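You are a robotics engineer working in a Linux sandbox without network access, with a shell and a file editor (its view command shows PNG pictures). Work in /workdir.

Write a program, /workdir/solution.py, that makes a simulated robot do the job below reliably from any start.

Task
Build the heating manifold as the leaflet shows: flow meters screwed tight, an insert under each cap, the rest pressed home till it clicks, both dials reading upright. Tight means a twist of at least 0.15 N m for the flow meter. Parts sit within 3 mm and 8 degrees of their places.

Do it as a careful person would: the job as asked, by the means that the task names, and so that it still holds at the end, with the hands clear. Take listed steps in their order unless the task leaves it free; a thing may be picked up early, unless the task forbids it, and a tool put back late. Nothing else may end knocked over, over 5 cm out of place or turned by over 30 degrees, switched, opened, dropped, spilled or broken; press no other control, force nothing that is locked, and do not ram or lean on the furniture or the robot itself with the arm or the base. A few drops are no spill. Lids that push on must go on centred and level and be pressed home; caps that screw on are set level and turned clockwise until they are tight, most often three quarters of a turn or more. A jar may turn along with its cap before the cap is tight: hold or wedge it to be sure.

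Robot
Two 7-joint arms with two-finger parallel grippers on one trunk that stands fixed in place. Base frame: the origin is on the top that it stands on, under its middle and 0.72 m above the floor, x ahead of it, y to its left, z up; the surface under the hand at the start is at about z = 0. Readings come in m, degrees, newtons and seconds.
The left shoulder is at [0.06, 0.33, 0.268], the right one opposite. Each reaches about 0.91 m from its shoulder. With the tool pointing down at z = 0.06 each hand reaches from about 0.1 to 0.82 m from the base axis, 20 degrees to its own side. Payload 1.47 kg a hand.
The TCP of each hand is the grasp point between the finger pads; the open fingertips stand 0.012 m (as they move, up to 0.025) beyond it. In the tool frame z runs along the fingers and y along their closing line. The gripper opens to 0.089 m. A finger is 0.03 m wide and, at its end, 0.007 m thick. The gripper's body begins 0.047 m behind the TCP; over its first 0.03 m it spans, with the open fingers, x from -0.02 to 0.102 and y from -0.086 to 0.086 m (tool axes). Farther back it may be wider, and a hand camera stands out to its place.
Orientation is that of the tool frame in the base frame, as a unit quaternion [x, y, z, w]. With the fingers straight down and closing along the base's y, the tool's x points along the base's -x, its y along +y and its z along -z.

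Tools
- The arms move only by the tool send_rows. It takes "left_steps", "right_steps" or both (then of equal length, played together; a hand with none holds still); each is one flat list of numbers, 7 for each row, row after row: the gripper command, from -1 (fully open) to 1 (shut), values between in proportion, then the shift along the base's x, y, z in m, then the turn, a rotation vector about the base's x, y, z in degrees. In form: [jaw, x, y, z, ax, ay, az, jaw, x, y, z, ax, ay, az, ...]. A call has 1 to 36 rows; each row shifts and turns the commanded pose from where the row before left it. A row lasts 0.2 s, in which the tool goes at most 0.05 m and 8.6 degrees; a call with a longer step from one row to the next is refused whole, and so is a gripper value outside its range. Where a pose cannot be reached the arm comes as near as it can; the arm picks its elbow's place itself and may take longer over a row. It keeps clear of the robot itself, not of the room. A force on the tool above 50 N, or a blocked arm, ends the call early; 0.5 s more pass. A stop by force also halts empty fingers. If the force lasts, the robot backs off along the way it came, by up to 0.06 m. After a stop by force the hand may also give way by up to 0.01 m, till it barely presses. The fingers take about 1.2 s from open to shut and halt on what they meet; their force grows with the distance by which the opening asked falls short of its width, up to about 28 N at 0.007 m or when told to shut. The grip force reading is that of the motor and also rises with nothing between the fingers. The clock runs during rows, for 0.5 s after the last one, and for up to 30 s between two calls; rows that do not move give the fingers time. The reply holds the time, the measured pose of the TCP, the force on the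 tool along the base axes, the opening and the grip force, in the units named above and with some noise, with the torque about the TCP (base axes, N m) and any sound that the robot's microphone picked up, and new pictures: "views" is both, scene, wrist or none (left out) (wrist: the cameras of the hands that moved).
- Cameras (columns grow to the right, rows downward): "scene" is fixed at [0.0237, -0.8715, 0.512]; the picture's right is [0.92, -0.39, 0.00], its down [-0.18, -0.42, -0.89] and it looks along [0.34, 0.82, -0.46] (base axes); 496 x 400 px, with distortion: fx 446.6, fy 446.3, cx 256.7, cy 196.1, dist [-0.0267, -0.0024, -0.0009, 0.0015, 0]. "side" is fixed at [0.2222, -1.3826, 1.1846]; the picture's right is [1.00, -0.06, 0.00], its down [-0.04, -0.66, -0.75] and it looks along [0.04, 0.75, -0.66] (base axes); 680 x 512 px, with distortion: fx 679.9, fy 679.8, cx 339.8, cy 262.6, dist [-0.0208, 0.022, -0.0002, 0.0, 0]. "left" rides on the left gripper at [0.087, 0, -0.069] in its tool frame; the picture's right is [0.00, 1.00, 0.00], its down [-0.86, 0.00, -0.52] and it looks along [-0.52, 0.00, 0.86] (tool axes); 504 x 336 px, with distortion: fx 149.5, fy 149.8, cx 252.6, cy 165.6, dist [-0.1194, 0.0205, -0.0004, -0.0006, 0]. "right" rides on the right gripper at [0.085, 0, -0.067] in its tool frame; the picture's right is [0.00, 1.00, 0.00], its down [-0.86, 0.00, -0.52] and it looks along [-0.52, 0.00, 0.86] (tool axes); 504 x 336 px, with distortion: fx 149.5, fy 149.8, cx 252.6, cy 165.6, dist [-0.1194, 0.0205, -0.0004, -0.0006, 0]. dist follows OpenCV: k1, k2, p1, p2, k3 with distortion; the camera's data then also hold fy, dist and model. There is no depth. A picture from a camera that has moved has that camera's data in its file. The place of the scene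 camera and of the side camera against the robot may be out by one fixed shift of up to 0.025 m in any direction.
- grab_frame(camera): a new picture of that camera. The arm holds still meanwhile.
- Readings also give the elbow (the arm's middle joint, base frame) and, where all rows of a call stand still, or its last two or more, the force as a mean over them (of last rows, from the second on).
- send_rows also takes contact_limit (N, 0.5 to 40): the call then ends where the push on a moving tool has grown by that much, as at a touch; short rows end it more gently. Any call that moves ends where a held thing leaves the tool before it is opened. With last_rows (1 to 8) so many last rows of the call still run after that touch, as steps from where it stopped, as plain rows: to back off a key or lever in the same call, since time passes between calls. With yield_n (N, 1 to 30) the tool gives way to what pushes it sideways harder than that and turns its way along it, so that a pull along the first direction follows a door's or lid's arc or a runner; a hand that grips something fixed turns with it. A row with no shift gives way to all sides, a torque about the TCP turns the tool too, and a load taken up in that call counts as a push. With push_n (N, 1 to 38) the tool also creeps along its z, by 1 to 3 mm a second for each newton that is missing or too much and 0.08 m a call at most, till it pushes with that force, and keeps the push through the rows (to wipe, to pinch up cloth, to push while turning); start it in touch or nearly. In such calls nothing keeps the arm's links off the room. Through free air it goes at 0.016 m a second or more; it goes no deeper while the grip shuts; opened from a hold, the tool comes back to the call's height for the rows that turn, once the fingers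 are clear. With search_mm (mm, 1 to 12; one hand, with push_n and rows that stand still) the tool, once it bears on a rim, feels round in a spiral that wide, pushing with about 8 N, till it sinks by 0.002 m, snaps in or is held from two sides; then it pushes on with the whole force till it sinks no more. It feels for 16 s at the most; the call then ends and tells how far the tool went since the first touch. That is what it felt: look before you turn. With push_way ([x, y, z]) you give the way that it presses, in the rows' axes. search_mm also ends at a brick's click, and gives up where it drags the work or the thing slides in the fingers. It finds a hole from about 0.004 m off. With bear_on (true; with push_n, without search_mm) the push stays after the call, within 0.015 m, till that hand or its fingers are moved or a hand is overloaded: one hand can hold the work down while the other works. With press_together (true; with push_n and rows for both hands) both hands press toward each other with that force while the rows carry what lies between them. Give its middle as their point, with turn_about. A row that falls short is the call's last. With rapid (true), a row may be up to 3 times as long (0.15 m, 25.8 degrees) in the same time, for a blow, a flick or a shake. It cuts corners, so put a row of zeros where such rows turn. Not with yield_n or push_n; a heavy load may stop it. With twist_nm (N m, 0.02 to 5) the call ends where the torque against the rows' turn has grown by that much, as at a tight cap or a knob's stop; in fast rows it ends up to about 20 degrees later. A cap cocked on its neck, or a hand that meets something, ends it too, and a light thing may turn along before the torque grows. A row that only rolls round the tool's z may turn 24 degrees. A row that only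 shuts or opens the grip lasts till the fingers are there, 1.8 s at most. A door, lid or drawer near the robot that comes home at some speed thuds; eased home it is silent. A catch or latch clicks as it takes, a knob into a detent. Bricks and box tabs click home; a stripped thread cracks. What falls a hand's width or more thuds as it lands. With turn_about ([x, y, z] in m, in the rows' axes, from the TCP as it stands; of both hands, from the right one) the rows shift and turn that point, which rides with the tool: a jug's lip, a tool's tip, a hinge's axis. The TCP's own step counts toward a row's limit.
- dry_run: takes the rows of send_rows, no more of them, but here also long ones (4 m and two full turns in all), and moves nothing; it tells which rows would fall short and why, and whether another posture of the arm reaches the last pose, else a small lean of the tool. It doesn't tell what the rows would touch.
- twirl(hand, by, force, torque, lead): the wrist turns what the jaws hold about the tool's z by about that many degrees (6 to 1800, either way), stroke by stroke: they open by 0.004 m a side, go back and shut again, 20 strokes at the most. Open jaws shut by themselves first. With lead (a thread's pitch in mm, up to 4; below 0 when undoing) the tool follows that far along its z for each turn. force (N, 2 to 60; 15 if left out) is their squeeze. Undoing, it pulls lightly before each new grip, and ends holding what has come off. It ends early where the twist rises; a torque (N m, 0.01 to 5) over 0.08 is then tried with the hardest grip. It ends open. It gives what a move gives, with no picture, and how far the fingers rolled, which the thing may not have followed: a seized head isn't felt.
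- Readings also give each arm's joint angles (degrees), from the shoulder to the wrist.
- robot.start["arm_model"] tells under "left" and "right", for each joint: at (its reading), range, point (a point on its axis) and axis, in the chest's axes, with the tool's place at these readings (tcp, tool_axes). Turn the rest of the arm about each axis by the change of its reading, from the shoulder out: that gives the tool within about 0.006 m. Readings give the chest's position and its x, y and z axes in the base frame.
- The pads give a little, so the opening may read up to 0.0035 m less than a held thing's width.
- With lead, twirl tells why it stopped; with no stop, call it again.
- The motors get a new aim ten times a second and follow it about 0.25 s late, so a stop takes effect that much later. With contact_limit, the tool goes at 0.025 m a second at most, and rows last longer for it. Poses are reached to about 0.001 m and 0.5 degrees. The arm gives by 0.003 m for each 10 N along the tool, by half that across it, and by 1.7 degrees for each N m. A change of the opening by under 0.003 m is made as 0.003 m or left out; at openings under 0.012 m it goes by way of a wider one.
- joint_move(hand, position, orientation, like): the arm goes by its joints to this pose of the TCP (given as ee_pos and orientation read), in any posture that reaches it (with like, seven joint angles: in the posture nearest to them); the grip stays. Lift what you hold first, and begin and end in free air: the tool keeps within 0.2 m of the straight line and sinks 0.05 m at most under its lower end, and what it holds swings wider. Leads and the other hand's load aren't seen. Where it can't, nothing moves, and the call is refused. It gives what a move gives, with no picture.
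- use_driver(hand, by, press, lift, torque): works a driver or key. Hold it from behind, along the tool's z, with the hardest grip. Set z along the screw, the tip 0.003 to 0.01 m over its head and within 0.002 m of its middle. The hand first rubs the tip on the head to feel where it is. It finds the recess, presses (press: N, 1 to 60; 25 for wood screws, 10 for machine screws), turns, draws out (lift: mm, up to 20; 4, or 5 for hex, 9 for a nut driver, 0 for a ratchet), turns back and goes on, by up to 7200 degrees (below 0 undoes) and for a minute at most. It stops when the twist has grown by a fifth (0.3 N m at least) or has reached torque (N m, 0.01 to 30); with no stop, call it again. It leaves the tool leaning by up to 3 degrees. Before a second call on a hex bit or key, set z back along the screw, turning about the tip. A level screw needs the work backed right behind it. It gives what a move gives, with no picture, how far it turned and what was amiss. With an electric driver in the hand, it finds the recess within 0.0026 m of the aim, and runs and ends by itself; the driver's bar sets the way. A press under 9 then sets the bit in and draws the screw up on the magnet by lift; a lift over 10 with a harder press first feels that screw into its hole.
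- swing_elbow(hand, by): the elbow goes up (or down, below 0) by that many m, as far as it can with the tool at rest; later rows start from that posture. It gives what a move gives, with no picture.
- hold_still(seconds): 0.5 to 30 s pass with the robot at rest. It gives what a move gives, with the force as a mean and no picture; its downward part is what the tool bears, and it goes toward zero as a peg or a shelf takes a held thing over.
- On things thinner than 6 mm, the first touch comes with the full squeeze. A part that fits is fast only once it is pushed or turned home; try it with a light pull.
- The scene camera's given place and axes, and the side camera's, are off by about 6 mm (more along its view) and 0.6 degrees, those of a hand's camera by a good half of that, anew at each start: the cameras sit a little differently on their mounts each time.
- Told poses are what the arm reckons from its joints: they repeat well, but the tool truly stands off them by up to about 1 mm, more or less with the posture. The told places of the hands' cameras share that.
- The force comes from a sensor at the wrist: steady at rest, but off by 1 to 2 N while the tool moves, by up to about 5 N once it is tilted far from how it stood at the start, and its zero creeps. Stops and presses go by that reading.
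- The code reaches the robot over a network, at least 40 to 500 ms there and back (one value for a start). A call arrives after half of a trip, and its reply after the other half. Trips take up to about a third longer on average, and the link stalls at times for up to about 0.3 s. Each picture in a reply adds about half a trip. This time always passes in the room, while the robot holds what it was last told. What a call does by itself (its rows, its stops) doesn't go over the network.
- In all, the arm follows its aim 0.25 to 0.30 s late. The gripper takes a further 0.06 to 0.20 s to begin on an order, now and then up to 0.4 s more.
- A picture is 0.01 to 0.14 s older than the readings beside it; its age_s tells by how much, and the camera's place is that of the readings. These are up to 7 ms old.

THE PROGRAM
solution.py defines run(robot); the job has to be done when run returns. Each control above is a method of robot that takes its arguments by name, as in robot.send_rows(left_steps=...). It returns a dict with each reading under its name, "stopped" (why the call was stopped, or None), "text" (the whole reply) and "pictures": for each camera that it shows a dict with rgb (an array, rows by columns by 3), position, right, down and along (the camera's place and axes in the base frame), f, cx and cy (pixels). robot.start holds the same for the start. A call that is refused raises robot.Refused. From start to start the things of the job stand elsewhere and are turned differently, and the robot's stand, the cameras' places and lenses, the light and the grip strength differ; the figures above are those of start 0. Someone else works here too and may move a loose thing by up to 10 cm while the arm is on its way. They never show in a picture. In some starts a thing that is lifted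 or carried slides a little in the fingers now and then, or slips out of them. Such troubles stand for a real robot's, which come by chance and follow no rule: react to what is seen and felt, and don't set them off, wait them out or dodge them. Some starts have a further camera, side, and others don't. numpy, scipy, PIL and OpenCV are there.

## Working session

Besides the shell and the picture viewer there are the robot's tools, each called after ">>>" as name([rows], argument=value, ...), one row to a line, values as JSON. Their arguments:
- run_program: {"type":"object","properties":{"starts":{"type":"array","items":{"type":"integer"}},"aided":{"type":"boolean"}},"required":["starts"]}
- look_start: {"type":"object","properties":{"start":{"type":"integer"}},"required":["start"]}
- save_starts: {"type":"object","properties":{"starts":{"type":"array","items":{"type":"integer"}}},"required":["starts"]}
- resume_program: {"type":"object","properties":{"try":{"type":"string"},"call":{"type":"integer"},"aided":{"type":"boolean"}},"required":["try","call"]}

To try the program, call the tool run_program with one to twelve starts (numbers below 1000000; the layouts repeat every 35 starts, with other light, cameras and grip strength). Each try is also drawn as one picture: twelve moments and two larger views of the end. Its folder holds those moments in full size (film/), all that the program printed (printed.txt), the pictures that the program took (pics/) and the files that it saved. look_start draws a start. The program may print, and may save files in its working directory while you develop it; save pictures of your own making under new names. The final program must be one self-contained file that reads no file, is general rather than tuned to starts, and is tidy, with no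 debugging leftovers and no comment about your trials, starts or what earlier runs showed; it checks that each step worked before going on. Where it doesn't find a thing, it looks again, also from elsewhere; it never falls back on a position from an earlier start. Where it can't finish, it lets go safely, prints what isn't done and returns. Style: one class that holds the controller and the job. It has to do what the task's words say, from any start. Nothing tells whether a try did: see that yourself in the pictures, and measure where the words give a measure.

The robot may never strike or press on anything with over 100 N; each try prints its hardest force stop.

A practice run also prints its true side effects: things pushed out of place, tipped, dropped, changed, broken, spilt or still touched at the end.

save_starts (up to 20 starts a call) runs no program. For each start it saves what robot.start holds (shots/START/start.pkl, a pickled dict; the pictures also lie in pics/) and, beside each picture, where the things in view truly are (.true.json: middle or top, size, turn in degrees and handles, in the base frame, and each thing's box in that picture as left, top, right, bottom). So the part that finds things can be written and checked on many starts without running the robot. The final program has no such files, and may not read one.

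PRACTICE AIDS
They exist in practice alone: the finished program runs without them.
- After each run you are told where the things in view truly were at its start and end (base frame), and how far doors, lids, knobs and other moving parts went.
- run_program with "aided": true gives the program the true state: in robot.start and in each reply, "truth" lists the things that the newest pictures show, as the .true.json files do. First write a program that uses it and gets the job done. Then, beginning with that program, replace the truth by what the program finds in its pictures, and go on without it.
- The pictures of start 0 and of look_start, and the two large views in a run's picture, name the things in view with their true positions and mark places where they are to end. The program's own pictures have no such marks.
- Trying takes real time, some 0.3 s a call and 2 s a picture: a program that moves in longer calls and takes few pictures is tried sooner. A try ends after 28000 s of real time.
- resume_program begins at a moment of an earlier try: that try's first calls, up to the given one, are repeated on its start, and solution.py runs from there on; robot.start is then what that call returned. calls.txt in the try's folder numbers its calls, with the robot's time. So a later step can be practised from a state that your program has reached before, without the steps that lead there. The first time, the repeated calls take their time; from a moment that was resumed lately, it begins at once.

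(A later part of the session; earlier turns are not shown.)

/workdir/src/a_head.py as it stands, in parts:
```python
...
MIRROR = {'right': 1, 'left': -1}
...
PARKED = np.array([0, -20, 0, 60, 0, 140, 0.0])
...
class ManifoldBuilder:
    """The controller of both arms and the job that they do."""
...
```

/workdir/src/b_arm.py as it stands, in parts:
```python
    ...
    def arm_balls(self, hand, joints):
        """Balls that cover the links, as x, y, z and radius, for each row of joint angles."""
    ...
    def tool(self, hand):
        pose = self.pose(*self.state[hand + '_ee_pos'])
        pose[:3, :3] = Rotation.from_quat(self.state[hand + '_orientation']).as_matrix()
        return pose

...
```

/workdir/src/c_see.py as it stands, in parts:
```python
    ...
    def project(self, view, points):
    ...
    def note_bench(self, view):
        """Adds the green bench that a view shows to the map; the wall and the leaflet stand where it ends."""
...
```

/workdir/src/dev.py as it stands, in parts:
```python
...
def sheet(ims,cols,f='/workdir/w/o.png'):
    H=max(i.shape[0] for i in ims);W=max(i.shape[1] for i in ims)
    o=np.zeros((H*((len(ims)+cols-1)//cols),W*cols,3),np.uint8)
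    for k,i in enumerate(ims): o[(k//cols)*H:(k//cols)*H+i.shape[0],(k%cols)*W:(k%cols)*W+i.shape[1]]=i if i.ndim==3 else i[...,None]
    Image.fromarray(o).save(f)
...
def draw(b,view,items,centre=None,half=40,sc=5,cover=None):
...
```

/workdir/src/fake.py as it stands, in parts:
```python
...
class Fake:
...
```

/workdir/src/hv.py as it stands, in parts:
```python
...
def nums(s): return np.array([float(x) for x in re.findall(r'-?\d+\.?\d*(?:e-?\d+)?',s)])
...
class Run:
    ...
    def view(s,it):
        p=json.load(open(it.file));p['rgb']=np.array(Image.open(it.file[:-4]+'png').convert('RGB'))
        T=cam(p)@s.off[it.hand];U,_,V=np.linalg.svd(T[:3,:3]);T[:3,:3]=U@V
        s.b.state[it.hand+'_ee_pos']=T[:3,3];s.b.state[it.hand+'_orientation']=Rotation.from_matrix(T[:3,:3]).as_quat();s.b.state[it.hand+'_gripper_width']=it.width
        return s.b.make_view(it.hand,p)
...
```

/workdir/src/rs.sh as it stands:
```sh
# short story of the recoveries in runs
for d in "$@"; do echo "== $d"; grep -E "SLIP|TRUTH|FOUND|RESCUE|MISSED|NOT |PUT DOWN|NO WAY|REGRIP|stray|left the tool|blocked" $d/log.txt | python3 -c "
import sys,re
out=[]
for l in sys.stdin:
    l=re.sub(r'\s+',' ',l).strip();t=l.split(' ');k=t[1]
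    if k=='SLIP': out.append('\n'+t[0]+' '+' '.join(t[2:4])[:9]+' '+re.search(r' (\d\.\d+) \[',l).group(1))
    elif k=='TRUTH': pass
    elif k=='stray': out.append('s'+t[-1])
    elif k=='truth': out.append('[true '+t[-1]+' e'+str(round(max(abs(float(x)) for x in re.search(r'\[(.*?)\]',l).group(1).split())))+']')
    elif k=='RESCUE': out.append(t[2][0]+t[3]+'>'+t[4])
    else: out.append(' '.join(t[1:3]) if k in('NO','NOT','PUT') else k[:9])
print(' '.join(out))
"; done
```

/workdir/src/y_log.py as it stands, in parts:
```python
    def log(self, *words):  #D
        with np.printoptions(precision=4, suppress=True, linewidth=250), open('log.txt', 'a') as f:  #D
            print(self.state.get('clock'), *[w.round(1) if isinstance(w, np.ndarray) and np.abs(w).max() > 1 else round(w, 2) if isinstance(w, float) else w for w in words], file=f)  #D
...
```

>>> run_program(starts=[1,4,17,18,8], aided=true)

```text
start 1: the program ran to its end; ended at 2533 s after 1289 calls; force stops 0; side effects: none; picture: runs/021_start1/film.png
truly, at the start (base frame, m): valve insert middle [0.417, 0.354, 0.024], turned -123.0 degrees; valve insert middle [0.387, 0.307, 0.024], turned -123.0 degrees; valve insert middle [0.357, 0.261, 0.024], turned -123.0 degrees; valve insert middle [0.328, 0.214, 0.024], turned -123.0 degrees; flow meter middle [0.467, 0.321, 0.044], turned -123.0 degrees; blue valve cap middle [0.229, -0.377, 0.015], turned -62.0 degrees; flow meter middle [0.438, 0.275, 0.044], turned -123.0 degrees; blue valve cap middle [0.179, -0.211, 0.015], turned -110.0 degrees; flow meter middle [0.408, 0.229, 0.044], turned -123.0 degrees; blue valve cap middle [0.293, -0.375, 0.015], turned -87.0 degrees; flow meter middle [0.378, 0.182, 0.044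], turned -123.0 degrees; blue valve cap middle [0.324, -0.26, 0.015], turned -86.0 degrees; air vent middle [0.381, -0.492, 0.043], turned -122.0 degrees; red thermometer middle [0.329, -0.459, 0.023], turned -122.0 degrees; red handle middle [0.36, -0.346, 0.01], turned -82.0 degrees; air vent middle [0.343, -0.553, 0.043], turned -122.0 degrees
truly, at the end (base frame, m): valve insert middle [0.258, -0.065, 0.083], turned 87.0 degrees; valve insert middle [0.258, -0.12, 0.083], turned -137.0 degrees; valve insert middle [0.258, -0.175, 0.083], turned -107.0 degrees; valve insert middle [0.327, 0.124, 0.011], turned -87.0 degrees; flow meter middle [0.388, -0.12, 0.097], turned 180.0 degrees; blue valve cap middle [0.258, -0.065, 0.09], turned -47.0 degrees; flow meter middle [0.388, -0.01, 0.097], turned 7.0 degrees; blue valve cap middle [0.179, -0.211, 0.015], turned -110.0 degrees; flow meter middle [0.388, -0.065, 0.097], turned 174.0 degrees; blue valve cap middle [0.258, -0.12, 0.09], turned -42.0 degrees; flow meter middle [0.388, -0.175, 0.097], turned -150.0 degrees; blue valve cap middle [0.258, -0.175, 0.09], turned -56.0 degrees; air vent middle [0.388, -0.238, 0.094], turned -77.0 degrees; red thermometer middle [0.388, 0.052, 0.082], turned -91.0 degrees; red handle middle [0.388, 0.115, 0.081], turned -90.0 degrees; air vent middle [0.258, -0.238, 0.094], turned -176.0 degrees
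Not done: valve insert on the near bar, port 4
Not done: cap on the near bar, port 4

start 4: the program ran to its end; ended at 1855 s after 926 calls; force stops 0; side effects: none; picture: runs/021_start4/film.png
truly, at the start (base frame, m): valve insert middle [0.292, 0.713, 0.024], turned -55.0 degrees; valve insert middle [0.323, 0.668, 0.024], turned -55.0 degrees; valve insert middle [0.354, 0.623, 0.024], turned -55.0 degrees; valve insert middle [0.385, 0.577, 0.024], turned -55.0 degrees; flow meter middle [0.341, 0.747, 0.044], turned -55.0 degrees; blue valve cap middle [0.111, 0.12, 0.015], turned -72.0 degrees; flow meter middle [0.372, 0.702, 0.044], turned -55.0 degrees; blue valve cap middle [0.167, 0.199, 0.015], turned -114.0 degrees; flow meter middle [0.404, 0.657, 0.044], turned -55.0 degrees; blue valve cap middle [0.212, -0.004, 0.015], turned -114.0 degrees; flow meter middle [0.435, 0.611, 0.044], turned -55.0 degrees; blue valve cap middle [0.197, 0.093, 0.015], turned -112.0 degrees; air vent middle [0.259, -0.107, 0.043], turned -115.0 degrees; red thermometer middle [0.203, -0.08, 0.023], turned -115.0 degrees; red handle middle [0.343, 0.117, 0.01], turned -100.0 degrees; air vent middle [0.228, -0.172, 0.043], turned -115.0 degrees
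truly, at the end (base frame, m): valve insert middle [0.258, 0.335, 0.083], turned -85.0 degrees; valve insert middle [0.328, 0.564, 0.011], turned -94.0 degrees; valve insert middle [0.258, 0.28, 0.083], turned -116.0 degrees; flow meter middle [0.388, 0.39, 0.097], turned -114.0 degrees; blue valve cap middle [0.258, 0.335, 0.09], turned -73.0 degrees; flow meter middle [0.388, 0.335, 0.097], turned -98.0 degrees; blue valve cap middle [0.164, 0.196, 0.015], turned -109.0 degrees; flow meter middle [0.388, 0.225, 0.097], turned -113.0 degrees; blue valve cap middle [0.258, 0.28, 0.09], turned 164.0 degrees; flow meter middle [0.388, 0.28, 0.097], turned -2.0 degrees; blue valve cap middle [0.258, 0.225, 0.09], turned -111.0 degrees; air vent middle [0.388, 0.162, 0.094], turned -100.0 degrees; red thermometer middle [0.388, 0.452, 0.082], turned -90.0 degrees; red handle middle [0.388, 0.515, 0.081], turned -90.0 degrees; air vent middle [0.258, 0.162, 0.094], turned 180.0 degrees; blue thermometer middle [0.258, 0.452, 0.082], turned -89.0 degrees
Not done: valve insert on the near bar, port 4
Not done: cap on the near bar, port 4

start 17: the program ran to its end; ended at 2601 s after 1159 calls; force stops 0; side effects: manifold cap on the floor; picture: runs/021_start17/film.png
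truly, at the start (base frame, m): valve insert middle [0.265, 0.524, 0.024], turned -62.0 degrees; valve insert middle [0.291, 0.475, 0.024], turned -62.0 degrees; valve insert middle [0.316, 0.426, 0.024], turned -62.0 degrees; valve insert middle [0.342, 0.377, 0.024], turned -62.0 degrees; flow meter middle [0.318, 0.551, 0.044], turned -62.0 degrees; blue valve cap middle [0.167, -0.197, 0.015], turned -58.0 degrees; flow meter middle [0.344, 0.503, 0.044], turned -62.0 degrees; blue valve cap middle [0.13, -0.119, 0.015], turned -123.0 degrees; flow meter middle [0.369, 0.454, 0.044], turned -62.0 degrees; blue valve cap middle [0.273, -0.183, 0.015], turned -89.0 degrees; flow meter middle [0.395, 0.405, 0.044], turned -62.0 degrees; blue valve cap middle [0.17, -0.022, 0.015], turned -113.0 degrees; air vent middle [0.414, -0.249, 0.043], turned -79.0 degrees; red thermometer middle [0.353, -0.262, 0.023], turned -79.0 degrees; red handle middle [0.454, -0.128, 0.01], turned -116.0 degrees; air vent middle [0.428, -0.32, 0.043], turned -79.0 degrees
truly, at the end (base frame, m): valve insert middle [0.258, 0.135, 0.083], turned -138.0 degrees; valve insert middle [0.258, 0.19, 0.083], turned 3.0 degrees; valve insert middle [0.258, 0.08, 0.083], turned -138.0 degrees; valve insert middle [0.258, 0.025, 0.083], turned -121.0 degrees; flow meter middle [0.388, 0.19, 0.097], turned 80.0 degrees; blue valve cap middle [0.258, 0.135, 0.09], turned -28.0 degrees; flow meter middle [0.388, 0.135, 0.097], turned -107.0 degrees; blue valve cap middle [0.258, 0.025, 0.09], turned -93.0 degrees; flow meter middle [0.388, 0.08, 0.097], turned -113.0 degrees; blue valve cap middle [0.258, 0.08, 0.09], turned -74.0 degrees; flow meter middle [0.388, 0.025, 0.097], turned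 -121.0 degrees; blue valve cap middle [-0.307, -0.514, -0.702], turned 86.0 degrees; air vent middle [0.388, -0.038, 0.094], turned -28.0 degrees; red thermometer middle [0.388, 0.252, 0.082], turned -90.0 degrees; red handle middle [0.388, 0.315, 0.081], turned -90.0 degrees; air vent middle [0.258, -0.038, 0.094], turned -75.0 degrees
Not done: cap on the near bar, port 4

start 18: the program ran to its end; ended at 2209 s after 1088 calls; force stops 0; side effects: pressed on wall right with the arm or base; picture: runs/021_start18/film.png
truly, at the start (base frame, m): valve insert middle [0.256, 0.195, 0.024], turned -57.0 degrees; valve insert middle [0.286, 0.149, 0.024], turned -57.0 degrees; valve insert middle [0.315, 0.103, 0.024], turned -57.0 degrees; valve insert middle [0.345, 0.056, 0.024], turned -57.0 degrees; flow meter middle [0.306, 0.228, 0.044], turned -57.0 degrees; blue valve cap middle [0.243, -0.484, 0.015], turned -77.0 degrees; flow meter middle [0.336, 0.181, 0.044], turned -57.0 degrees; blue valve cap middle [0.195, -0.369, 0.015], turned -90.0 degrees; flow meter middle [0.366, 0.135, 0.044], turned -57.0 degrees; blue valve cap middle [0.304, -0.494, 0.015], turned -78.0 degrees; flow meter middle [0.395, 0.088, 0.044], turned -57.0 degrees; blue valve cap middle [0.298, -0.367, 0.015], turned -66.0 degrees; air vent middle [0.167, -0.56, 0.043], turned -62.0 degrees; red thermometer middle [0.113, -0.59, 0.023], turned -62.0 degrees; red handle middle [0.361, -0.425, 0.01], turned -114.0 degrees; air vent middle [0.201, -0.624, 0.043], turned -62.0 degrees
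truly, at the end (base frame, m): valve insert middle [0.258, -0.165, 0.083], turned -87.0 degrees; flow meter middle [0.365, -0.239, 0.014], turned -168.0 degrees; blue valve cap middle [0.258, -0.275, 0.09], turned -62.0 degrees; flow meter middle [0.388, -0.165, 0.097], turned -84.0 degrees; blue valve cap middle [0.258, -0.11, 0.09], turned -46.0 degrees; flow meter middle [0.388, -0.22, 0.097], turned -86.0 degrees; blue valve cap middle [0.258, -0.22, 0.09], turned -3.0 degrees; flow meter middle [0.388, -0.275, 0.097], turned -71.0 degrees; blue valve cap middle [0.258, -0.165, 0.09], turned 81.0 degrees; air vent middle [0.258, -0.338, 0.094], turned 0.0 degrees; red thermometer middle [0.388, -0.048, 0.082], turned -91.0 degrees; red handle middle [0.388, 0.015, 0.081], turned -90.0 degrees; air vent middle [0.388, -0.338, 0.094], turned 93.0 degrees; blue thermometer middle [0.182, -0.116, 0.017], turned -63.0 degrees; blue handle middle [0.364, -0.182, 0.008], turned -46.0 degrees
Stopped: the left arm found no way to its parking place
Not done: flow meter on the far bar, port 4
Not done: thermometer on the near bar
Not done: handle on the near bar

start 8: the program ran to its end; ended at 1929 s after 896 calls; force stops 0; side effects: none; picture: runs/021_start8/film.png
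truly, at the start (base frame, m): valve insert middle [0.2, 0.657, 0.024], turned -112.0 degrees; valve insert middle [0.18, 0.605, 0.024], turned -112.0 degrees; valve insert middle [0.16, 0.554, 0.024], turned -112.0 degrees; valve insert middle [0.14, 0.503, 0.024], turned -112.0 degrees; flow meter middle [0.256, 0.635, 0.044], turned -112.0 degrees; blue valve cap middle [0.23, -0.076, 0.015], turned -118.0 degrees; flow meter middle [0.236, 0.583, 0.044], turned -112.0 degrees; blue valve cap middle [0.243, -0.016, 0.015], turned -76.0 degrees; flow meter middle [0.216, 0.532, 0.044], turned -112.0 degrees; blue valve cap middle [0.318, -0.076, 0.015], turned -84.0 degrees; flow meter middle [0.195, 0.481, 0.044], turned -112.0 degrees; blue valve cap middle [0.309, -0.001, 0.015], turned -70.0 degrees; air vent middle [0.325, -0.149, 0.043], turned -79.0 degrees; red thermometer middle [0.264, -0.16, 0.023], turned -79.0 degrees; red handle middle [0.375, -0.01, 0.01], turned -90.0 degrees; air vent middle [0.339, -0.219, 0.043], turned -79.0 degrees
truly, at the end (base frame, m): valve insert middle [0.258, 0.125, 0.083], turned 132.0 degrees; valve insert middle [0.258, 0.18, 0.083], turned -22.0 degrees; valve insert middle [0.258, 0.235, 0.083], turned 161.0 degrees; valve insert middle [0.258, 0.29, 0.083], turned 174.0 degrees; flow meter middle [0.388, 0.125, 0.097], turned 174.0 degrees; blue valve cap middle [0.258, 0.235, 0.09], turned -73.0 degrees; flow meter middle [0.388, 0.18, 0.097], turned 176.0 degrees; blue valve cap middle [0.258, 0.18, 0.09], turned -38.0 degrees; flow meter middle [0.388, 0.235, 0.097], turned -151.0 degrees; blue valve cap middle [0.258, 0.29, 0.09], turned -55.0 degrees; flow meter middle [0.388, 0.29, 0.097], turned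 -38.0 degrees; blue valve cap middle [0.258, 0.125, 0.09], turned 180.0 degrees; air vent middle [0.388, 0.062, 0.094], turned -49.0 degrees; red thermometer middle [0.388, 0.352, 0.082], turned -89.0 degrees; red handle middle [0.388, 0.415, 0.081], turned -90.0 degrees; air vent middle [0.258, 0.062, 0.094], turned -34.0 degrees
```

```bash
cd /workdir/runs; sh ../src/rs.sh 021_*
```

```text
== 021_start1

285.3 flow mete 0.94 s0.53 [true 90 e1] r90>90 s0.49 [true 91 e1] r90>90 s0.65 [true 91 e3] l90>0 s0.33 [true 0 e1] 
675.4 valve ins 0.26 s0.66 [true 78 e2] NO RESCUE s-0.09 s0.0 s-0.06 s-0.06 s-0.07 NOT FOUND 
1242.3 cap blue 0.19 s0.92 [true 0 e1] 
1340.4 air vent 0.38 s0.61 [true 90 e2] r90>0 s0.6 [true 0 e2] 
1470.7 thermomet 0.13 s0.75 [true 54 e1] r54>54 s-0.63 s-0.01 s-0.3 s-0.56 s-0.36 s-0.49 s-0.1 s-0.03 s-0.41 s-0.7 s-0.54 s-0.13 s0.1 s-0.81 s-0.79 s-0.79 s-0.07 s-0.32 s-0.67 s-0.18 s-0.06 NOT FOUND s-0.45 s-0.01 s-0.47 s-0.51 s-0.08 s-0.34 s-0.21 s-0.48 s-0.76 s0.06 s-0.32 s-0.66 NOT FOUND 
1938.3 handle re 0.07 s0.82 [true 90 e1] l90>90 s0.8 [true 90 e2] r90>25 s0.82 [true 0 e1] s-0.02 s-0.01 NOT FOUND s0.71 [true 54 e2] r54>0 s0.75 [true 0 e2]
== 021_start17

450.2 flow mete 0.18 s0.24 s-0.32 s-0.26 s-0.58 s-0.35 s-0.64 joint_mov s-0.75 s0.58 [true 90 e2] l90>0 s0.33 [true 0 e0] 
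913.9 valve ins 0.28 s0.47 [true 78 e4] l126>126 s0.65 [true 78 e1] l78>0 s0.73 [true 0 e1] 
1107.1 cap blue 0.43 NOT FOUND NOT FOUND 
1718.6 air vent 0.34 s0.73 [true 90 e3] l90>0 s0.72 [true 0 e1] 
1881.8 thermomet 0.08 s0.81 [true 180 e0] l180>90 s0.67 [true 90 e1] r90>0 s0.72 [true 0 e2] 
2167.4 handle bl 0.74 s0.77 [true 0 e168] l180>180 s0.84 [true 0 e487] r180>115 NO WAY NO WAY s0.82 [true 0 e488] l90>0 s0.88 [true 0 e486] NOT FOUND
== 021_start18

405.0 flow mete 0.08 joint_mov joint_mov joint_mov joint_mov s-0.27 s-0.11 NOT FOUND s-0.27 NOT FOUND 
693.9 valve ins 0.2 s0.53 [true 143 e1] r126>78 s0.65 [true 79 e0] l78>0 s0.63 [true 78 e1] l78>0 s0.67 [true 0 e1] 
996.9 cap blue 0.29 s0.96 [true 90 e1] r90>0 MISSED s1.02 [true 90 e1] r90>25 s0.94 [true 0 e0] 
1150.8 air vent 0.51 s0.55 [true 90 e1] r90>0 s0.7 [true 0 e1] 
1319.0 thermomet 0.96 s0.74 [true 0 e205] NO RESCUE NOT FOUND 
1532.5 handle bl 0.55 s0.58 [true 0 e195] NO RESCUE NOT FOUND s0.67 [true 85 e1] l90>90 MISSED s0.64 [true 85 e4] l90>90 MISSED s0.64 [true 85 e3] l90>90 joint_mov s0.65 [true 85 e4] l90>90 MISSED s0.64 [true 85 e2] l90>90 MISSED s0.62 [true 85 e3] l90>90 MISSED s0.61 [true 85 e4] l90>90 joint_mov
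== 021_start4

178.7 flow mete 0.74 s0.61 [true 90 e2] l90>0 s0.59 [true 0 e1] 
649.9 valve ins 0.29 s0.61 [true 78 e1] NO RESCUE NOT FOUND 
980.3 cap blue 0.98 s1.34 [true 180 e1] l180>90 s0.93 [true 90 e0] r90>0 s0.94 [true 0 e1] 
1206.4 air vent 0.89 s0.41 [true 90 e1] l90>0 s0.69 [true 0 e1] 
1334.2 thermomet 0.03 s0.7 [true 0 e2] 
1450.9 handle bl 0.95 s0.85 [true 0 e188] l90>90 s0.83 [true 0 e166] l90>90 s0.82 [true 0 e167] l90>90 s0.76 [true 0 e168] l90>90 s0.84 [true 0 e168] l90>90 s0.78 [true 0 e168] l90>25 s0.85 [true 0 e172] NOT FOUND
== 021_start8

408.6 flow mete 0.88 s0.5 [true 90 e1] l90>90 s0.53 [true 90 e1] l90>0 s0.38 [true 0 e1] send_rows s0.61 [true 0 e1] 
692.9 valve ins 0.87 s0.69 [true 78 e1] l78>78 s0.68 [true 79 e1] l78>0 send_rows s0.71 [true 78 e2] l78>0 s0.71 [true 0 e1] 
908.7 cap blue 0.75 s0.76 [true 90 e1] r90>90 s0.93 [true 89 e1] l90>0 s0.94 [true 0 e0] 
1155.8 air vent 0.1 s0.8 [true 0 e2] 
1261.1 thermomet 0.59 s0.29 s-0.02 NOT FOUND s0.34 [true 54 e2] r54>54 s0.08 s-0.59 s-0.63 s-0.55 s0.18 s-0.16 s-0.14 s-0.38 s-0.61 joint_mov s0.63 [true 54 e1] r54>0 s0.77 [true 0 e0] 
1767.9 handle re 0.91 s0.52 [true 180 e1] l180>115 s0.81 [true 90 e2] l90>0 s0.68 [true 0 e1]
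```

```bash
cd /workdir/src; cat > t_pic.py <<'E'
"""t_pic.py RUN:clock[:n] : the last n whole views up to a time"""
from hv import *
R={};ims=[]
for arg in sys.argv[1:]:
    name,clock,*n=arg.split(':');name=name.replace('_','_start');r=R.get(name) or Run(name);R[name]=r
    for it in [it for it in r.items if it.clock<=float(clock)][-int(n[0] if n else 1):]:
        v=r.view(it);ims.append(draw(r.b,v,[],None,sc=1));cv2.putText(ims[-1],f'{name[-7:]} {it.clock} {v.tool[:3,3].round(2)}',(2,12),0,.45,(255,255,0),1)
sheet(ims,3)
E
cd ../runs; for r in 1 4 18; do grep -B3 -E "NO RESCUE" 021_start$r/log.txt | grep -E "stray|NO RES" | cut -c1-150; done; grep -E "blocked|passed its" 021_start*/log.txt | sed -E 's/ +/ /g; s/F \[.*\] w//' | cut -c1-200; grep -E "RESCUE" 021_start1/log.txt | tail -5 | cut -c1-120
```

```text
686.2 stray valve insert [0.3312 0.1283 0.0117] [25.8 78. ] 648 [0.3319 0.1282 0.0122] [25.4 79.1] 655 0.66
686.2 NO RESCUE
661.8 stray valve insert [0.3346 0.5626 0.0117] [340.4  78. ] 583 [0.3346 0.5624 0.0117] [340.4  78. ] 586 0.61
661.8 NO RESCUE
1333.2 stray thermometer [ 0.1827 -0.1153  0.0072] [239.2 180. ] 1588 [ 0.1827 -0.1153  0.0072] [239.2 180. ] 1588 0.74
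1333.2 NO RESCUE
1548.2 stray handle [ 0.3663 -0.1779  0.0075] [30.7 90. ] 355 [ 0.3663 -0.1779  0.0075] [30.7 88.2] 357 0.58
1548.2 NO RESCUE
021_start18/log.txt:413.3 joint_move l [0.318 0.208 0.1678] [ 22 -32 4 156 2 57 -73] 7.0  0.0141 {'stopped': 'stopped (left hand): the arm was blocked (forearm on something outside)', ' something, up 
021_start18/log.txt:416.1 joint_move l [0.3217 0.213 0.1833] [ 20 -34 4 155 3 60 -86] 10.0  0.0141 {'stopped': 'stopped (left hand): the arm was blocked (forearm on something outside)', ' something, u
021_start18/log.txt:418.9 joint_move l [0.3293 0.2101 0.1972] [ 20 -34 4 152 2 61 -120] 6.0  0.0141 {'stopped': 'stopped (left hand): the arm was blocked (forearm on something outside)', ' something, 
021_start18/log.txt:421.4 joint_move l [0.3334 0.2018 0.2007] [ 22 -32 3 151 2 61 -150] 5.0  0.0141 {'stopped': 'stopped (left hand): the arm was blocked (forearm on something outside)', ' something, 
021_start18/log.txt:1978.6 joint_move l [0.5997 0.1967 0.849 ] [-46 33 117 50 122 -23 -30] 113.0  0.0741 {'stopped': 'stopped (left hand): the arm was blocked (forearm on something outside)', ' someth
1352.4 RESCUE right 90 0 (180, -15, -0.005, 0.004) 205 [ 0.2222 -0.3724  0.    ] [ 10.2 -20.5 -10.5 162.9 152.7 -27.5  5
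1482.1 RESCUE right 54 54 (90, 0, 0, 0.008) 54 [ 0.2004 -0.3724  0.0084] [-14.1 -20.4   0.  162.8   0.3  37.6 108. ]
1949.8 RESCUE left 90 90 (270, 0, 0, 0.001) 64 [ 0.2087 -0.3724  0.0115] [64.8 48.6 -0.  67.3 -0.8 64.1 84. ]
1994.6 RESCUE right 90 25 (180, -30, 0.009, 0.001) 127 [ 0.2162 -0.4724  0.0072] [  3.5 -22.4   0.  164.9 -14.7  65.7 -1
2451.6 RESCUE right 54 0 (0, 15, 0, 0.008) -5 [ 0.2222 -0.3724  0.    ] [-50.8  -4.    0.  148.8 -28.   33.1  93. ]
```

```bash
cd /workdir/src; python3 t_pic.py 021_1:686.2:2 021_4:661.8:1 021_18:1333.2:2 021_18:1548.2:1 021_18:412:1 021_18:440:2 021_1:1520:3; cd ../runs; grep -E "blocked" 021_start18/log.txt | sed -E 's/.*(stopped \(left)/\1/' | cut -c1-250 | head -2; sed -n '/^405.0/,/^450/p' 021_start18/log.txt | sed -E 's/ +/ /g' | cut -c1-120 | head -40
```

```text
stopped (left hand)': 'the arm was blocked (forearm on something outside)'}
stopped (left hand)': 'the arm was blocked (forearm on something outside)'}
405.0 joint_move l [0.3126 0.1984 0.1015] [ 26 -22 0 160 3 45 -83] 1.0 F [-0.1, -0.1, -0.3] w 0.027 
405.0 SLIP flow meter red 0.08 [0.3126 0.1984 0.1015]
406.3 send_rows l [0.313 0.1984 0.1017] [ 26 -22 0 160 3 45 -83] F [-0.1, 0.0, 0.6] w 0.0327 
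409.0 hold_still r [ 0.246 -0.3303 0.6279] [ 1 -20 0 60 0 140 0] F [-0.4, 0.5, 0.1] w 0.0889 
410.5 send_rows l [0.3129 0.1984 0.1016] [ 26 -22 0 160 3 45 -83] F [-0.1, -0.1, 0.7] w 0.0141 
410.5 LOST flow meter
410.5 view left
410.5 TRUTH [('flow meter', [0.311, 0.199, 0.056], 2), ('flow meter', [0.388, -0.165, 0.097], 0), ('flow meter', [0.388,
413.3 joint_move l [0.318 0.208 0.1678] [ 22 -32 4 156 2 57 -73] 7.0 F [0.1, -0.1, -0.1] w 0.0141 {'stopped': 'stopped (
416.1 joint_move l [0.3217 0.213 0.1833] [ 20 -34 4 155 3 60 -86] 10.0 F [-0.2, -0.3, 0.0] w 0.0141 {'stopped': 'stopped
418.9 joint_move l [0.3293 0.2101 0.1972] [ 20 -34 4 152 2 61 -120] 6.0 F [0.1, 0.0, -0.1] w 0.0141 {'stopped': 'stopped
421.4 joint_move l [0.3334 0.2018 0.2007] [ 22 -32 3 151 2 61 -150] 5.0 F [0.1, -0.1, 0.1] w 0.0141 {'stopped': 'stopped
425.4 joint_move l [0.2459 0.3299 0.6289] [ 0 -20 0 59 0 140 0] 1.0 F [0.0, -0.2, -0.2] w 0.0141 {'e, trunk or arm so fa
428.0 joint_move r [0.3026 0.1812 0.2001] [65 20 0 96 0 64 5] 0.0 F [0.3, 0.1, 0.5] w 0.0889 {'e, trunk or arm so far': 
428.0 view right
431.2 joint_move r [0.33 0.188 0.1999] [ 58 23 5 91 -2 66 -86] 5.0 F [-0.3, -0.1, 0.1] w 0.0889 {'e, trunk or arm so far
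431.2 view right
434.1 joint_move r [0.4099 0.0825 0.2 ] [ 51 15 -1 103 0 62 -10] 1.0 F [-0.2, 0.4, 0.0] w 0.0889 {'e, trunk or arm so fa
434.1 view right
437.4 joint_move r [ 0.2454 -0.3302 0.6287] [ 0 -20 0 59 0 140 0] 1.0 F [-0.6, 0.1, 0.1] w 0.0889 {'e, trunk or arm so f
440.1 joint_move l [0.4026 0.3101 0.2005] [ 4 -23 0 144 0 59 -26] 1.0 F [0.1, -0.1, 0.0] w 0.0141 {'e, trunk or arm so f
440.1 view left
440.1 patch [0.3226 0.3561 0.02 ] 0.83
441.8 joint_move l [0.3383 0.3596 0.1252] [ -6 -30 -1 163 0 47 -6] 1.0 F [0.0, 0.1, -0.2] w 0.0141 {'e, trunk or arm so 
441.8 view left
445.0 joint_move l [0.3397 0.3358 0.1249] [ -3 -30 2 163 1 47 88] 2.0 F [0.2, 0.1, 0.0] w 0.0141 {'e, trunk or arm so fa
445.0 view left
445.0 stray flow meter [0.3073 0.3646 0.0265] [356.1 0. ] -387 [0.3073 0.3646 0.0265] [356.1 0. ] -387 -0.27
448.6 joint_move l [0.2097 0.0824 0.2005] [ 34 -38 22 152 15 64 165] 1.0 F [0.2, 0.2, -0.2] w 0.0141 {'e, trunk or arm s
448.6 view left
448.6 patch [0.2517 0.0004 0.02 ] 0.85
453.2 joint_move l [0.2461 0.3298 0.6283] [ 0 -19 0 59 0 140 0] 1.0 F [-0.2, -0.2, -0.5] w 0.0141 {'e, trunk or arm so f
456.1 joint_move r [ 0.2413 -0.017 0.1252] [ 58 -12 2 148 1 44 0] 2.0 F [-0.3, 0.1, 0.2] w 0.0889 {'e, trunk or arm so f
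456.1 view right
459.3 joint_move r [ 0.2692 -0.0099 0.1245] [ 63 -7 -6 144 -1 44 -92] 6.0 F [-0.2, 0.2, 0.3] w 0.0889 {'e, trunk or arm 
459.3 view right
459.3 stray flow meter [ 0.2605 -0.0033 0.0265] [211.4 0. ] -79 [ 0.2605 -0.003 0.0325] [209.1 6.3] -60 -0.11
463.3 joint_move r [0.2619 0.256 0.1998] [ 69 31 3 79 -2 70 -138] 3.0 F [-0.5, 0.4, 0.1] w 0.0889 {'e, trunk or arm so f
463.3 view right
466.4 joint_move r [ 0.4299 -0.1161 0.1998] [ 34 -6 -4 128 0 58 -90] 4.0 F [-0.6, 0.1, 0.1] w 0.0889 {'e, trunk or arm s
```

View /workdir/w/o.png

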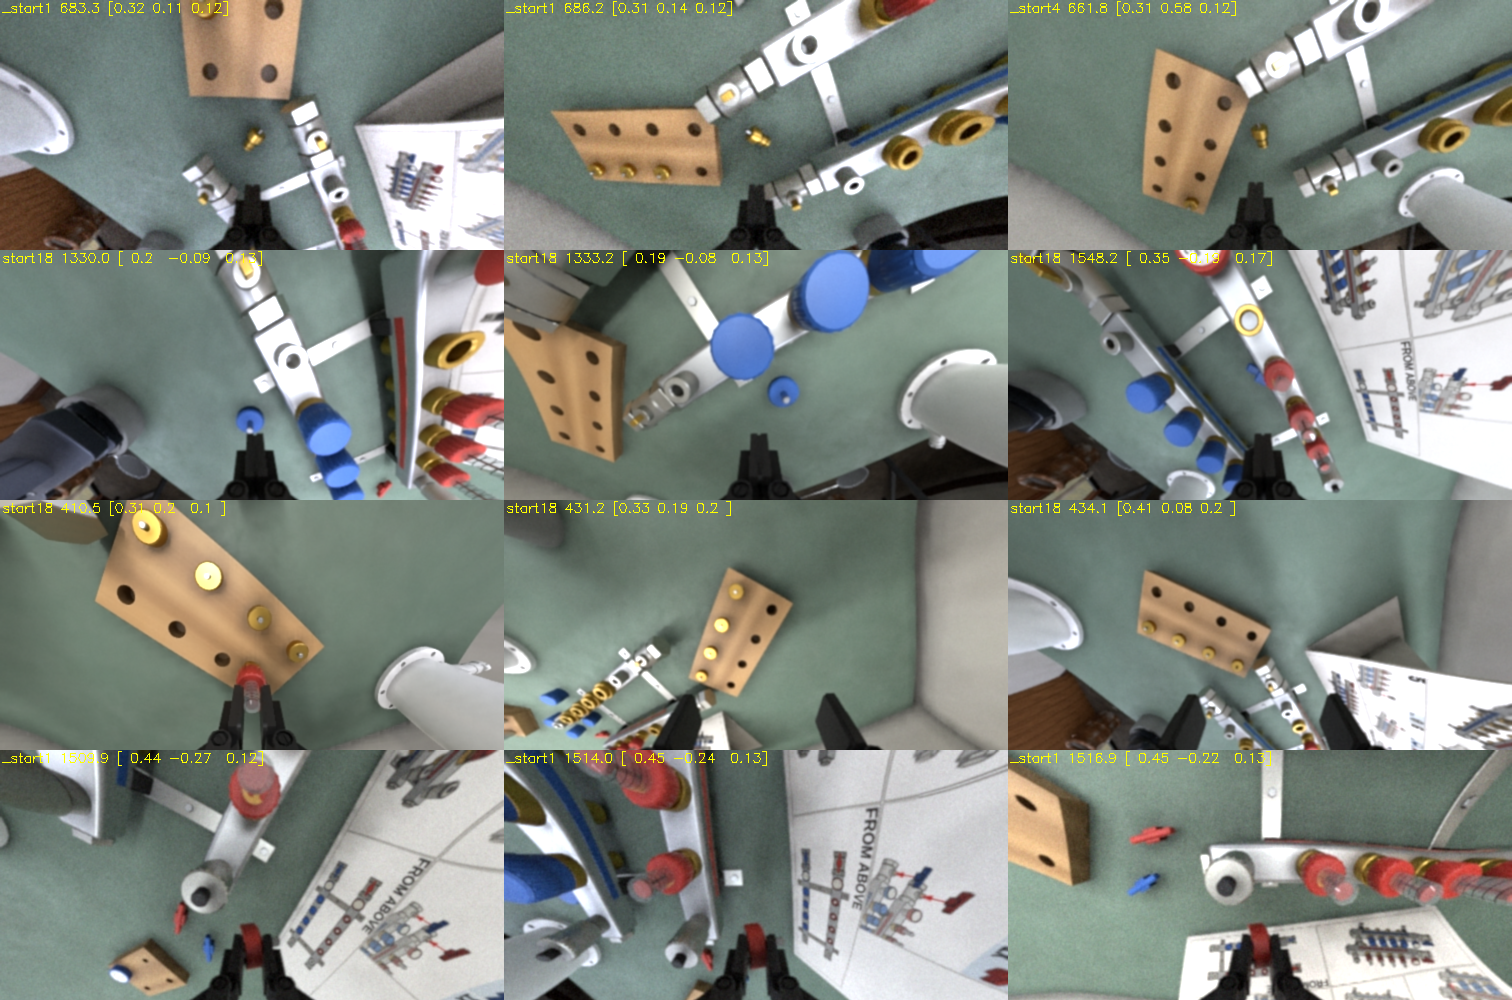

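```bash
cd /workdir/runs; grep -m1 -E "blocked" 021_start18/log.txt | cut -c100-500; grep -B6 -A3 -E "^1978.6" 021_start18/log.txt | sed -E 's/ +/ /g' | cut -c1-130; ls 021_start18/film | head -20; python3 - <<'E'
from PIL import Image
import glob
a=Image.open('021_start18/pics/000_scene.png').convert('RGB');fs=sorted(glob.glob('021_start18/film/*'))
o=Image.new('RGB',(1500,520));o.paste(a,(0,0));o.paste(Image.open(fs[2]).convert('RGB'),(500,0));o.paste(Image.open(fs[-3]).convert('RGB'),(1000,0));o.save('../w/o.png')
E
```

```text
 w 0.0141 {'stopped': 'stopped (left hand): the arm was blocked (forearm on something outside)', ' something, up to 58 N': '', 'e, trunk or arm so far': '58 N', 'stops so far': 1, 'stopped (left hand)': 'the arm was blocked (forearm on something outside)'}
1969.4 joint_move r [ 0.3737 -0.1362 0.5363] [ 34 -8 -2 72 -1 115 -43] 4.0 F [-0.7, 0.5, -0.1] w 0.0 {'e, trunk or arm so far': '5
1972.0 joint_move r [ 0.2467 -0.3293 0.6281] [ 0 -20 0 59 0 140 0] 1.0 F [-0.6, 0.6, -0.2] w 0.0 {'e, trunk or arm so far': '58 N'
1972.9 send_rows l [0.2456 0.33 0.6287] [ -1 -20 0 59 0 140 0] F [-0.9, 0.1, 0.5] w 0.0741 {'e, trunk or arm so far': '58 N', 'sto
1972.9 REFUSED [ -1. -19.5 0.5 59. 0.3 140.5 -0.3] [ 0.7 -14.4 0.2 92.1 64.5 65.6 59.8]
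1972.9 REFUSED [ -1. -19.5 0.5 59. 0.3 140.5 -0.3] [ -1.7 -12.9 -1.9 86.1 78.7 62.7 48.9]
1972.9 REFUSED [ -1. -19.5 0.5 59. 0.3 140.5 -0.3] [ 2.3 -25. 0. 115. 128.8 85. 120. ]
1978.6 joint_move l [0.5997 0.1967 0.849 ] [-46 33 117 50 122 -23 -30] 113.0 F [0.1, 0.2, 1.6] w 0.0741 {'stopped': 'stopped (left
1981.5 joint_move l [ 0.2551 -0.1226 0.8254] [-20 -8 56 55 61 73 -15] 3.0 F [0.3, 0.1, 1.2] w 0.0741 {'e, trunk or arm so far': '5
1983.9 joint_move l [0.2459 0.3307 0.6288] [ 0 -20 0 59 0 140 0] 1.0 F [-0.7, -0.4, 0.6] w 0.0741 {'e, trunk or arm so far': '58 N
1985.5 joint_move r [ 0.3478 -0.1491 0.5577] [ 31 -9 1 69 0 120 2] 1.0 F [0.0, 0.6, -0.5] w 0.0 {'e, trunk or arm so far': '58 N',
00_0s.png
01_36s.png
02_66s.png
03_260s.png
04_434s.png
05_541s.png
06_745s.png
07_921s.png
08_1261s.png
09_1727s.png
10_1918s.png
11_2209s.png
```

View /workdir/w/o.png

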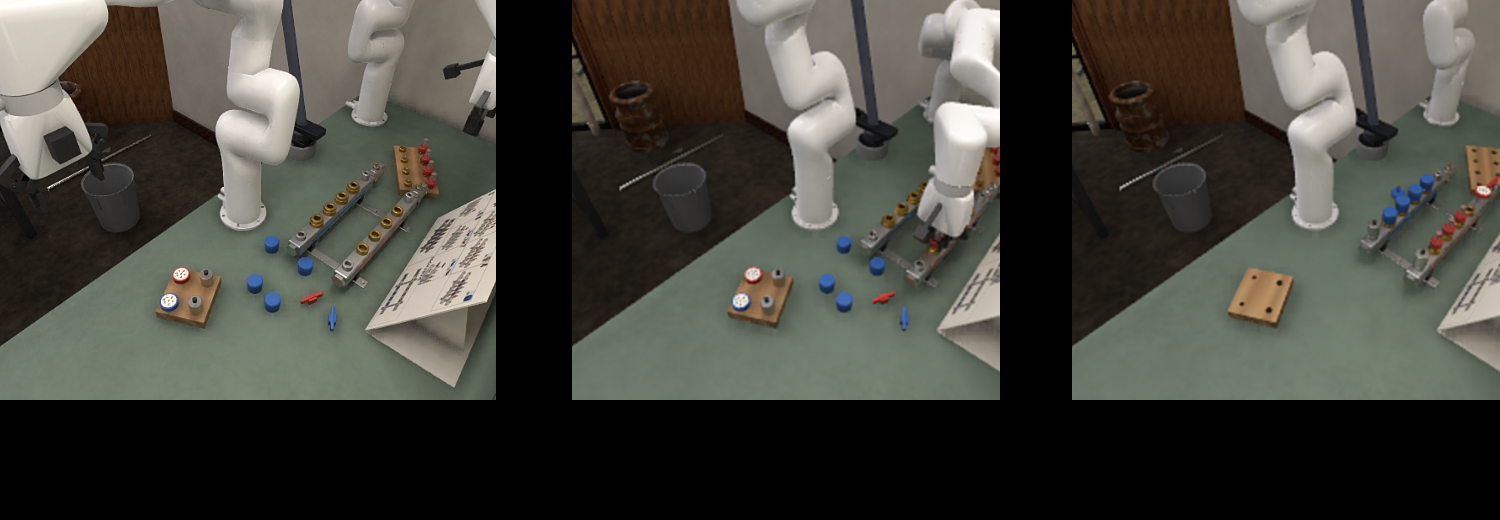

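```bash
cd /workdir/src; grep -nE "^\S+\s+41[0-9]\.|41[0-9] s" ../runs/021_start18/calls.txt | head -5 | cut -c1-250; cat > t_arm.py <<'E'
from hv import *
r=Run('021_start18');b=r.b;b.log=lambda *a:None
for h in MIRROR:b.note_bench(b.first_views[h])
print('edge',b.left_edge)
for it in r.items[:10]: b.note_bench(r.view(it))
print('edge',b.left_edge,b.leaflet[:2,3])
for it in r.items[10:60]: b.note_bench(r.view(it))
print('edge',b.left_edge,[(round(y,3),int(n)) for y,n in zip(b.bench_y,b.bench.sum(0)) if 0.44<y<0.6 and n])
p=b.robot.start['pictures']['scene']
v=Record(hand='right',position=np.array(p['position']),axes=np.array([p[k] for k in('right','down','along')]),focal=np.array([p['f'],p['fy']]),centre=np.array([p['cx'],p['cy']]),dist=np.array(p['dist']))
ims=[]
for f,qs in (('00_0s',{h:np.array(b.robot.start[h+'_joint angles']) for h in MIRROR}),('11_2209s',{h:PARKED for h in MIRROR})):
    im=cv2.resize(np.array(Image.open(f'{r.dir}/film/{f}.png').convert('RGB')),None,fx=3,fy=3,interpolation=cv2.INTER_CUBIC)
    for h,q in qs.items():
        for B in b.arm_balls(h,q)[0]:
            u=b.project(v,B[:3])*3+1;cv2.circle(im,tuple(u.astype(int).tolist()),int(3*B[3]*v.focal[0]/((B[:3]-v.position)@v.axes[2])),(255,0,0),1)
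    for x in np.arange(-0.1,0.6,0.02): cv2.circle(im,tuple((b.project(v,np.array((x,b.left_edge,0)))*3+1).astype(int).tolist()),2,(255,255,0),-1)
    ims.append(im[:600,550:1450])
sheet(ims,2)
for q in ([22,-32,4,156,2,57,-73],[20,-34,4,152,2,61,-120],[-46,33,117,50,122,-23,-30]):
    B=b.arm_balls('left',np.array(q,float))[0];print((B[:,1]+B[:,3]).max(),(B[:,0]-B[:,3]).min(),B[8:12].round(3).tolist())
E
python3 t_arm.py
```

```text
96:96 410.5 s send_rows
97:97 410.7 s grab_frame
98:98 413.3 s joint_move
99:99 416.1 s joint_move
100:100 418.9 s joint_move
edge 0.4750000000000014
edge 0.4750000000000014 [ 0.48 -0.21]
edge 0.4850000000000012 [(np.float64(0.44), 146), (np.float64(0.445), 145), (np.float64(0.45), 146), (np.float64(0.455), 147), (np.float64(0.46), 147), (np.float64(0.465), 148), (np.float64(0.47), 148), (np.float64(0.475), 148), (np.float64(0.48), 130), (np.float64(0.485), 49), (np.float64(0.49), 6)]
0.4722963304691279 -0.08772417840838637 [[-0.018, 0.422, 0.546, 0.05], [0.025, 0.38, 0.538, 0.05], [0.069, 0.337, 0.529, 0.05], [0.113, 0.295, 0.521, 0.05]]
0.472803901929486 -0.09848215062844648 [[-0.031, 0.423, 0.543, 0.05], [0.015, 0.381, 0.54, 0.05], [0.061, 0.34, 0.537, 0.05], [0.106, 0.299, 0.535, 0.05]]
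0.4612479559690383 0.05116038802031906 [[0.241, 0.411, 0.498, 0.05], [0.253, 0.407, 0.558, 0.05], [0.266, 0.402, 0.618, 0.05], [0.278, 0.398, 0.679, 0.05]]
```

View /workdir/w/o.png

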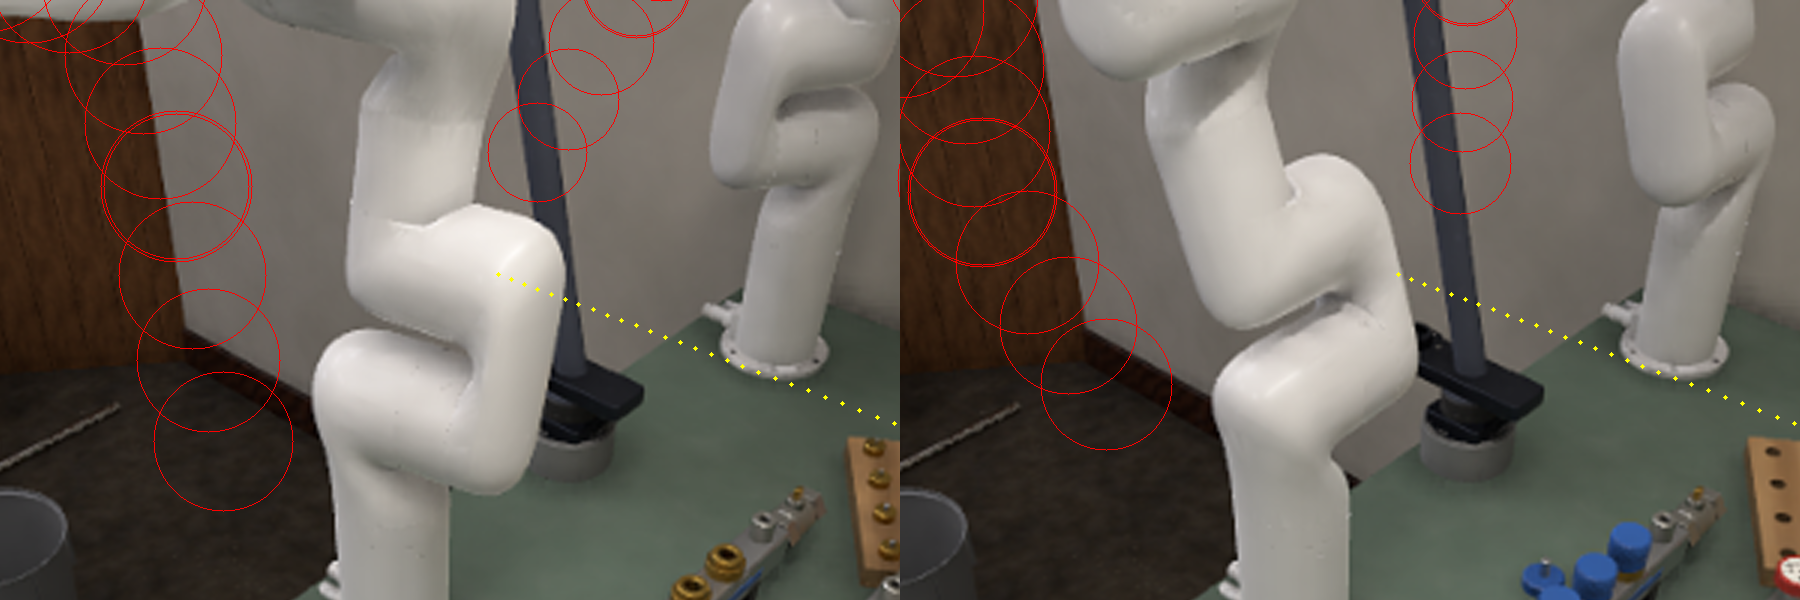

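```bash
cd /workdir/src; cat > t_off.py <<'E'
from hv import *
b=ManifoldBuilder(Fake(0));offs=[]
YC={18:-.1925,26:-.1925}
for d in sorted(glob.glob('/workdir/runs/0[12][0-9]_start*')):
    if int(d.split('/')[-1][:3])<14 or not os.path.exists(d+'/log.txt'): continue
    n=int(d.split('start')[1])%35;L=open(d+'/log.txt').read().split('\n');ext=[];prev={}
    for l in L:
        t=l.split()
        m=re.match(r'\S+\s+(\S+) ([lr]) \[(.*?)\] \[(.*?)\] (\S*) ?F',l)
        if not m: continue
        q=nums(m.group(4));h=m.group(2)
        if h=='l' and n in YC: B=b.arm_balls('left',q)[0];ext.append(((B[:,1]+B[:,3]).max().round(3),t[0],q.astype(int).tolist()))
        if m.group(1)=='joint_move' and m.group(5):
            offs.append(float(m.group(5)))
            if offs[-1]>25: print(d[-12:],t[0],h,prev.get(h),'->',q.astype(int).tolist(),offs[-1],'STOP'*('stopped' in l))
        prev[h]=q.astype(int).tolist()
    if ext: print(d[-12:],'left extent',[(float(e[0]),e[1]) for e in sorted(ext)[-4:]])
print(len(offs),np.percentile(offs,[50,75,90,97,99]))
E
python3 t_off.py | cut -c1-170
```

```text
/014_start13 416.7 l [1, -77, -30, 141, 138, 5, -7] -> [-22, -78, -28, 146, 128, 34, 20] 27.0 
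s/014_start8 422.1 l [24, -36, -58, 154, 150, -32, -54] -> [-14, -52, -16, 152, 87, 68, -72] 29.0 
/016_start36 785.5 r [0, -20, 0, 60, 0, 140, 0] -> [-67, -46, 29, 70, 150, -65, 161] 228.0 
/016_start36 793.8 r [-73, -52, 29, 94, 161, -42, 108] -> [-52, -53, 28, 109, -76, -28, 174] 78.0 
/016_start37 818.1 r [-56, -30, -2, 167, -1, 43, 3] -> [-56, -30, -2, 167, -1, 43, 3] 71.0 STOP
/016_start57 1031.5 r [4, -48, -1, 146, 8, 91, 37] -> [9, -43, 0, 143, 9, 87, 41] 50.0 STOP
/018_start13 413.9 l [1, -20, 0, 59, 0, 140, 0] -> [131, -47, 24, 68, 95, -92, -84] 175.0 
/018_start26 left extent [(0.459, '446.4'), (0.459, '707.3'), (0.459, '740.1'), (0.461, '1732.2')]
/019_start74 590.0 l [-70, 14, 0, 124, 0, 42, -130] -> [-48, -7, 0, 134, 0, 52, -131] 27.0 STOP
/021_start17 531.9 l [-40, 13, -5, 106, 1, 61, 135] -> [-40, -1, -2, 107, -2, 73, 80] 92.0 STOP
/021_start18 1978.6 l [-1, -20, 0, 59, 0, 140, 0] -> [-46, 33, 117, 50, 122, -23, -30] 113.0 STOP
/021_start18 2205.3 l [4, -25, -1, 115, 127, 85, 122] -> [4, -31, -1, 108, 99, 85, 79] 35.0 STOP
/021_start18 left extent [(0.484, '2079.1'), (0.484, '2080.4'), (0.484, '2081.3'), (0.486, '1789.7')]
s/021_start4 799.6 l [54, 4, -6, 117, 1, 59, -13] -> [21, 0, -31, 101, 1, 79, -25] 28.0 
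s/021_start4 905.4 l [29, -4, 6, 126, 0, 58, 124] -> [47, 1, 27, 120, -1, 59, 134] 27.0 
s/021_start4 1722.9 l [55, 4, -7, 118, 0, 59, -12] -> [22, 0, -31, 102, 0, 78, -24] 28.0 
s/021_start4 1827.6 l [26, -4, 8, 126, 1, 58, 125] -> [45, 1, 29, 120, -1, 59, 134] 29.0 
8404 [ 1.  2.  4.  7. 11.]
```

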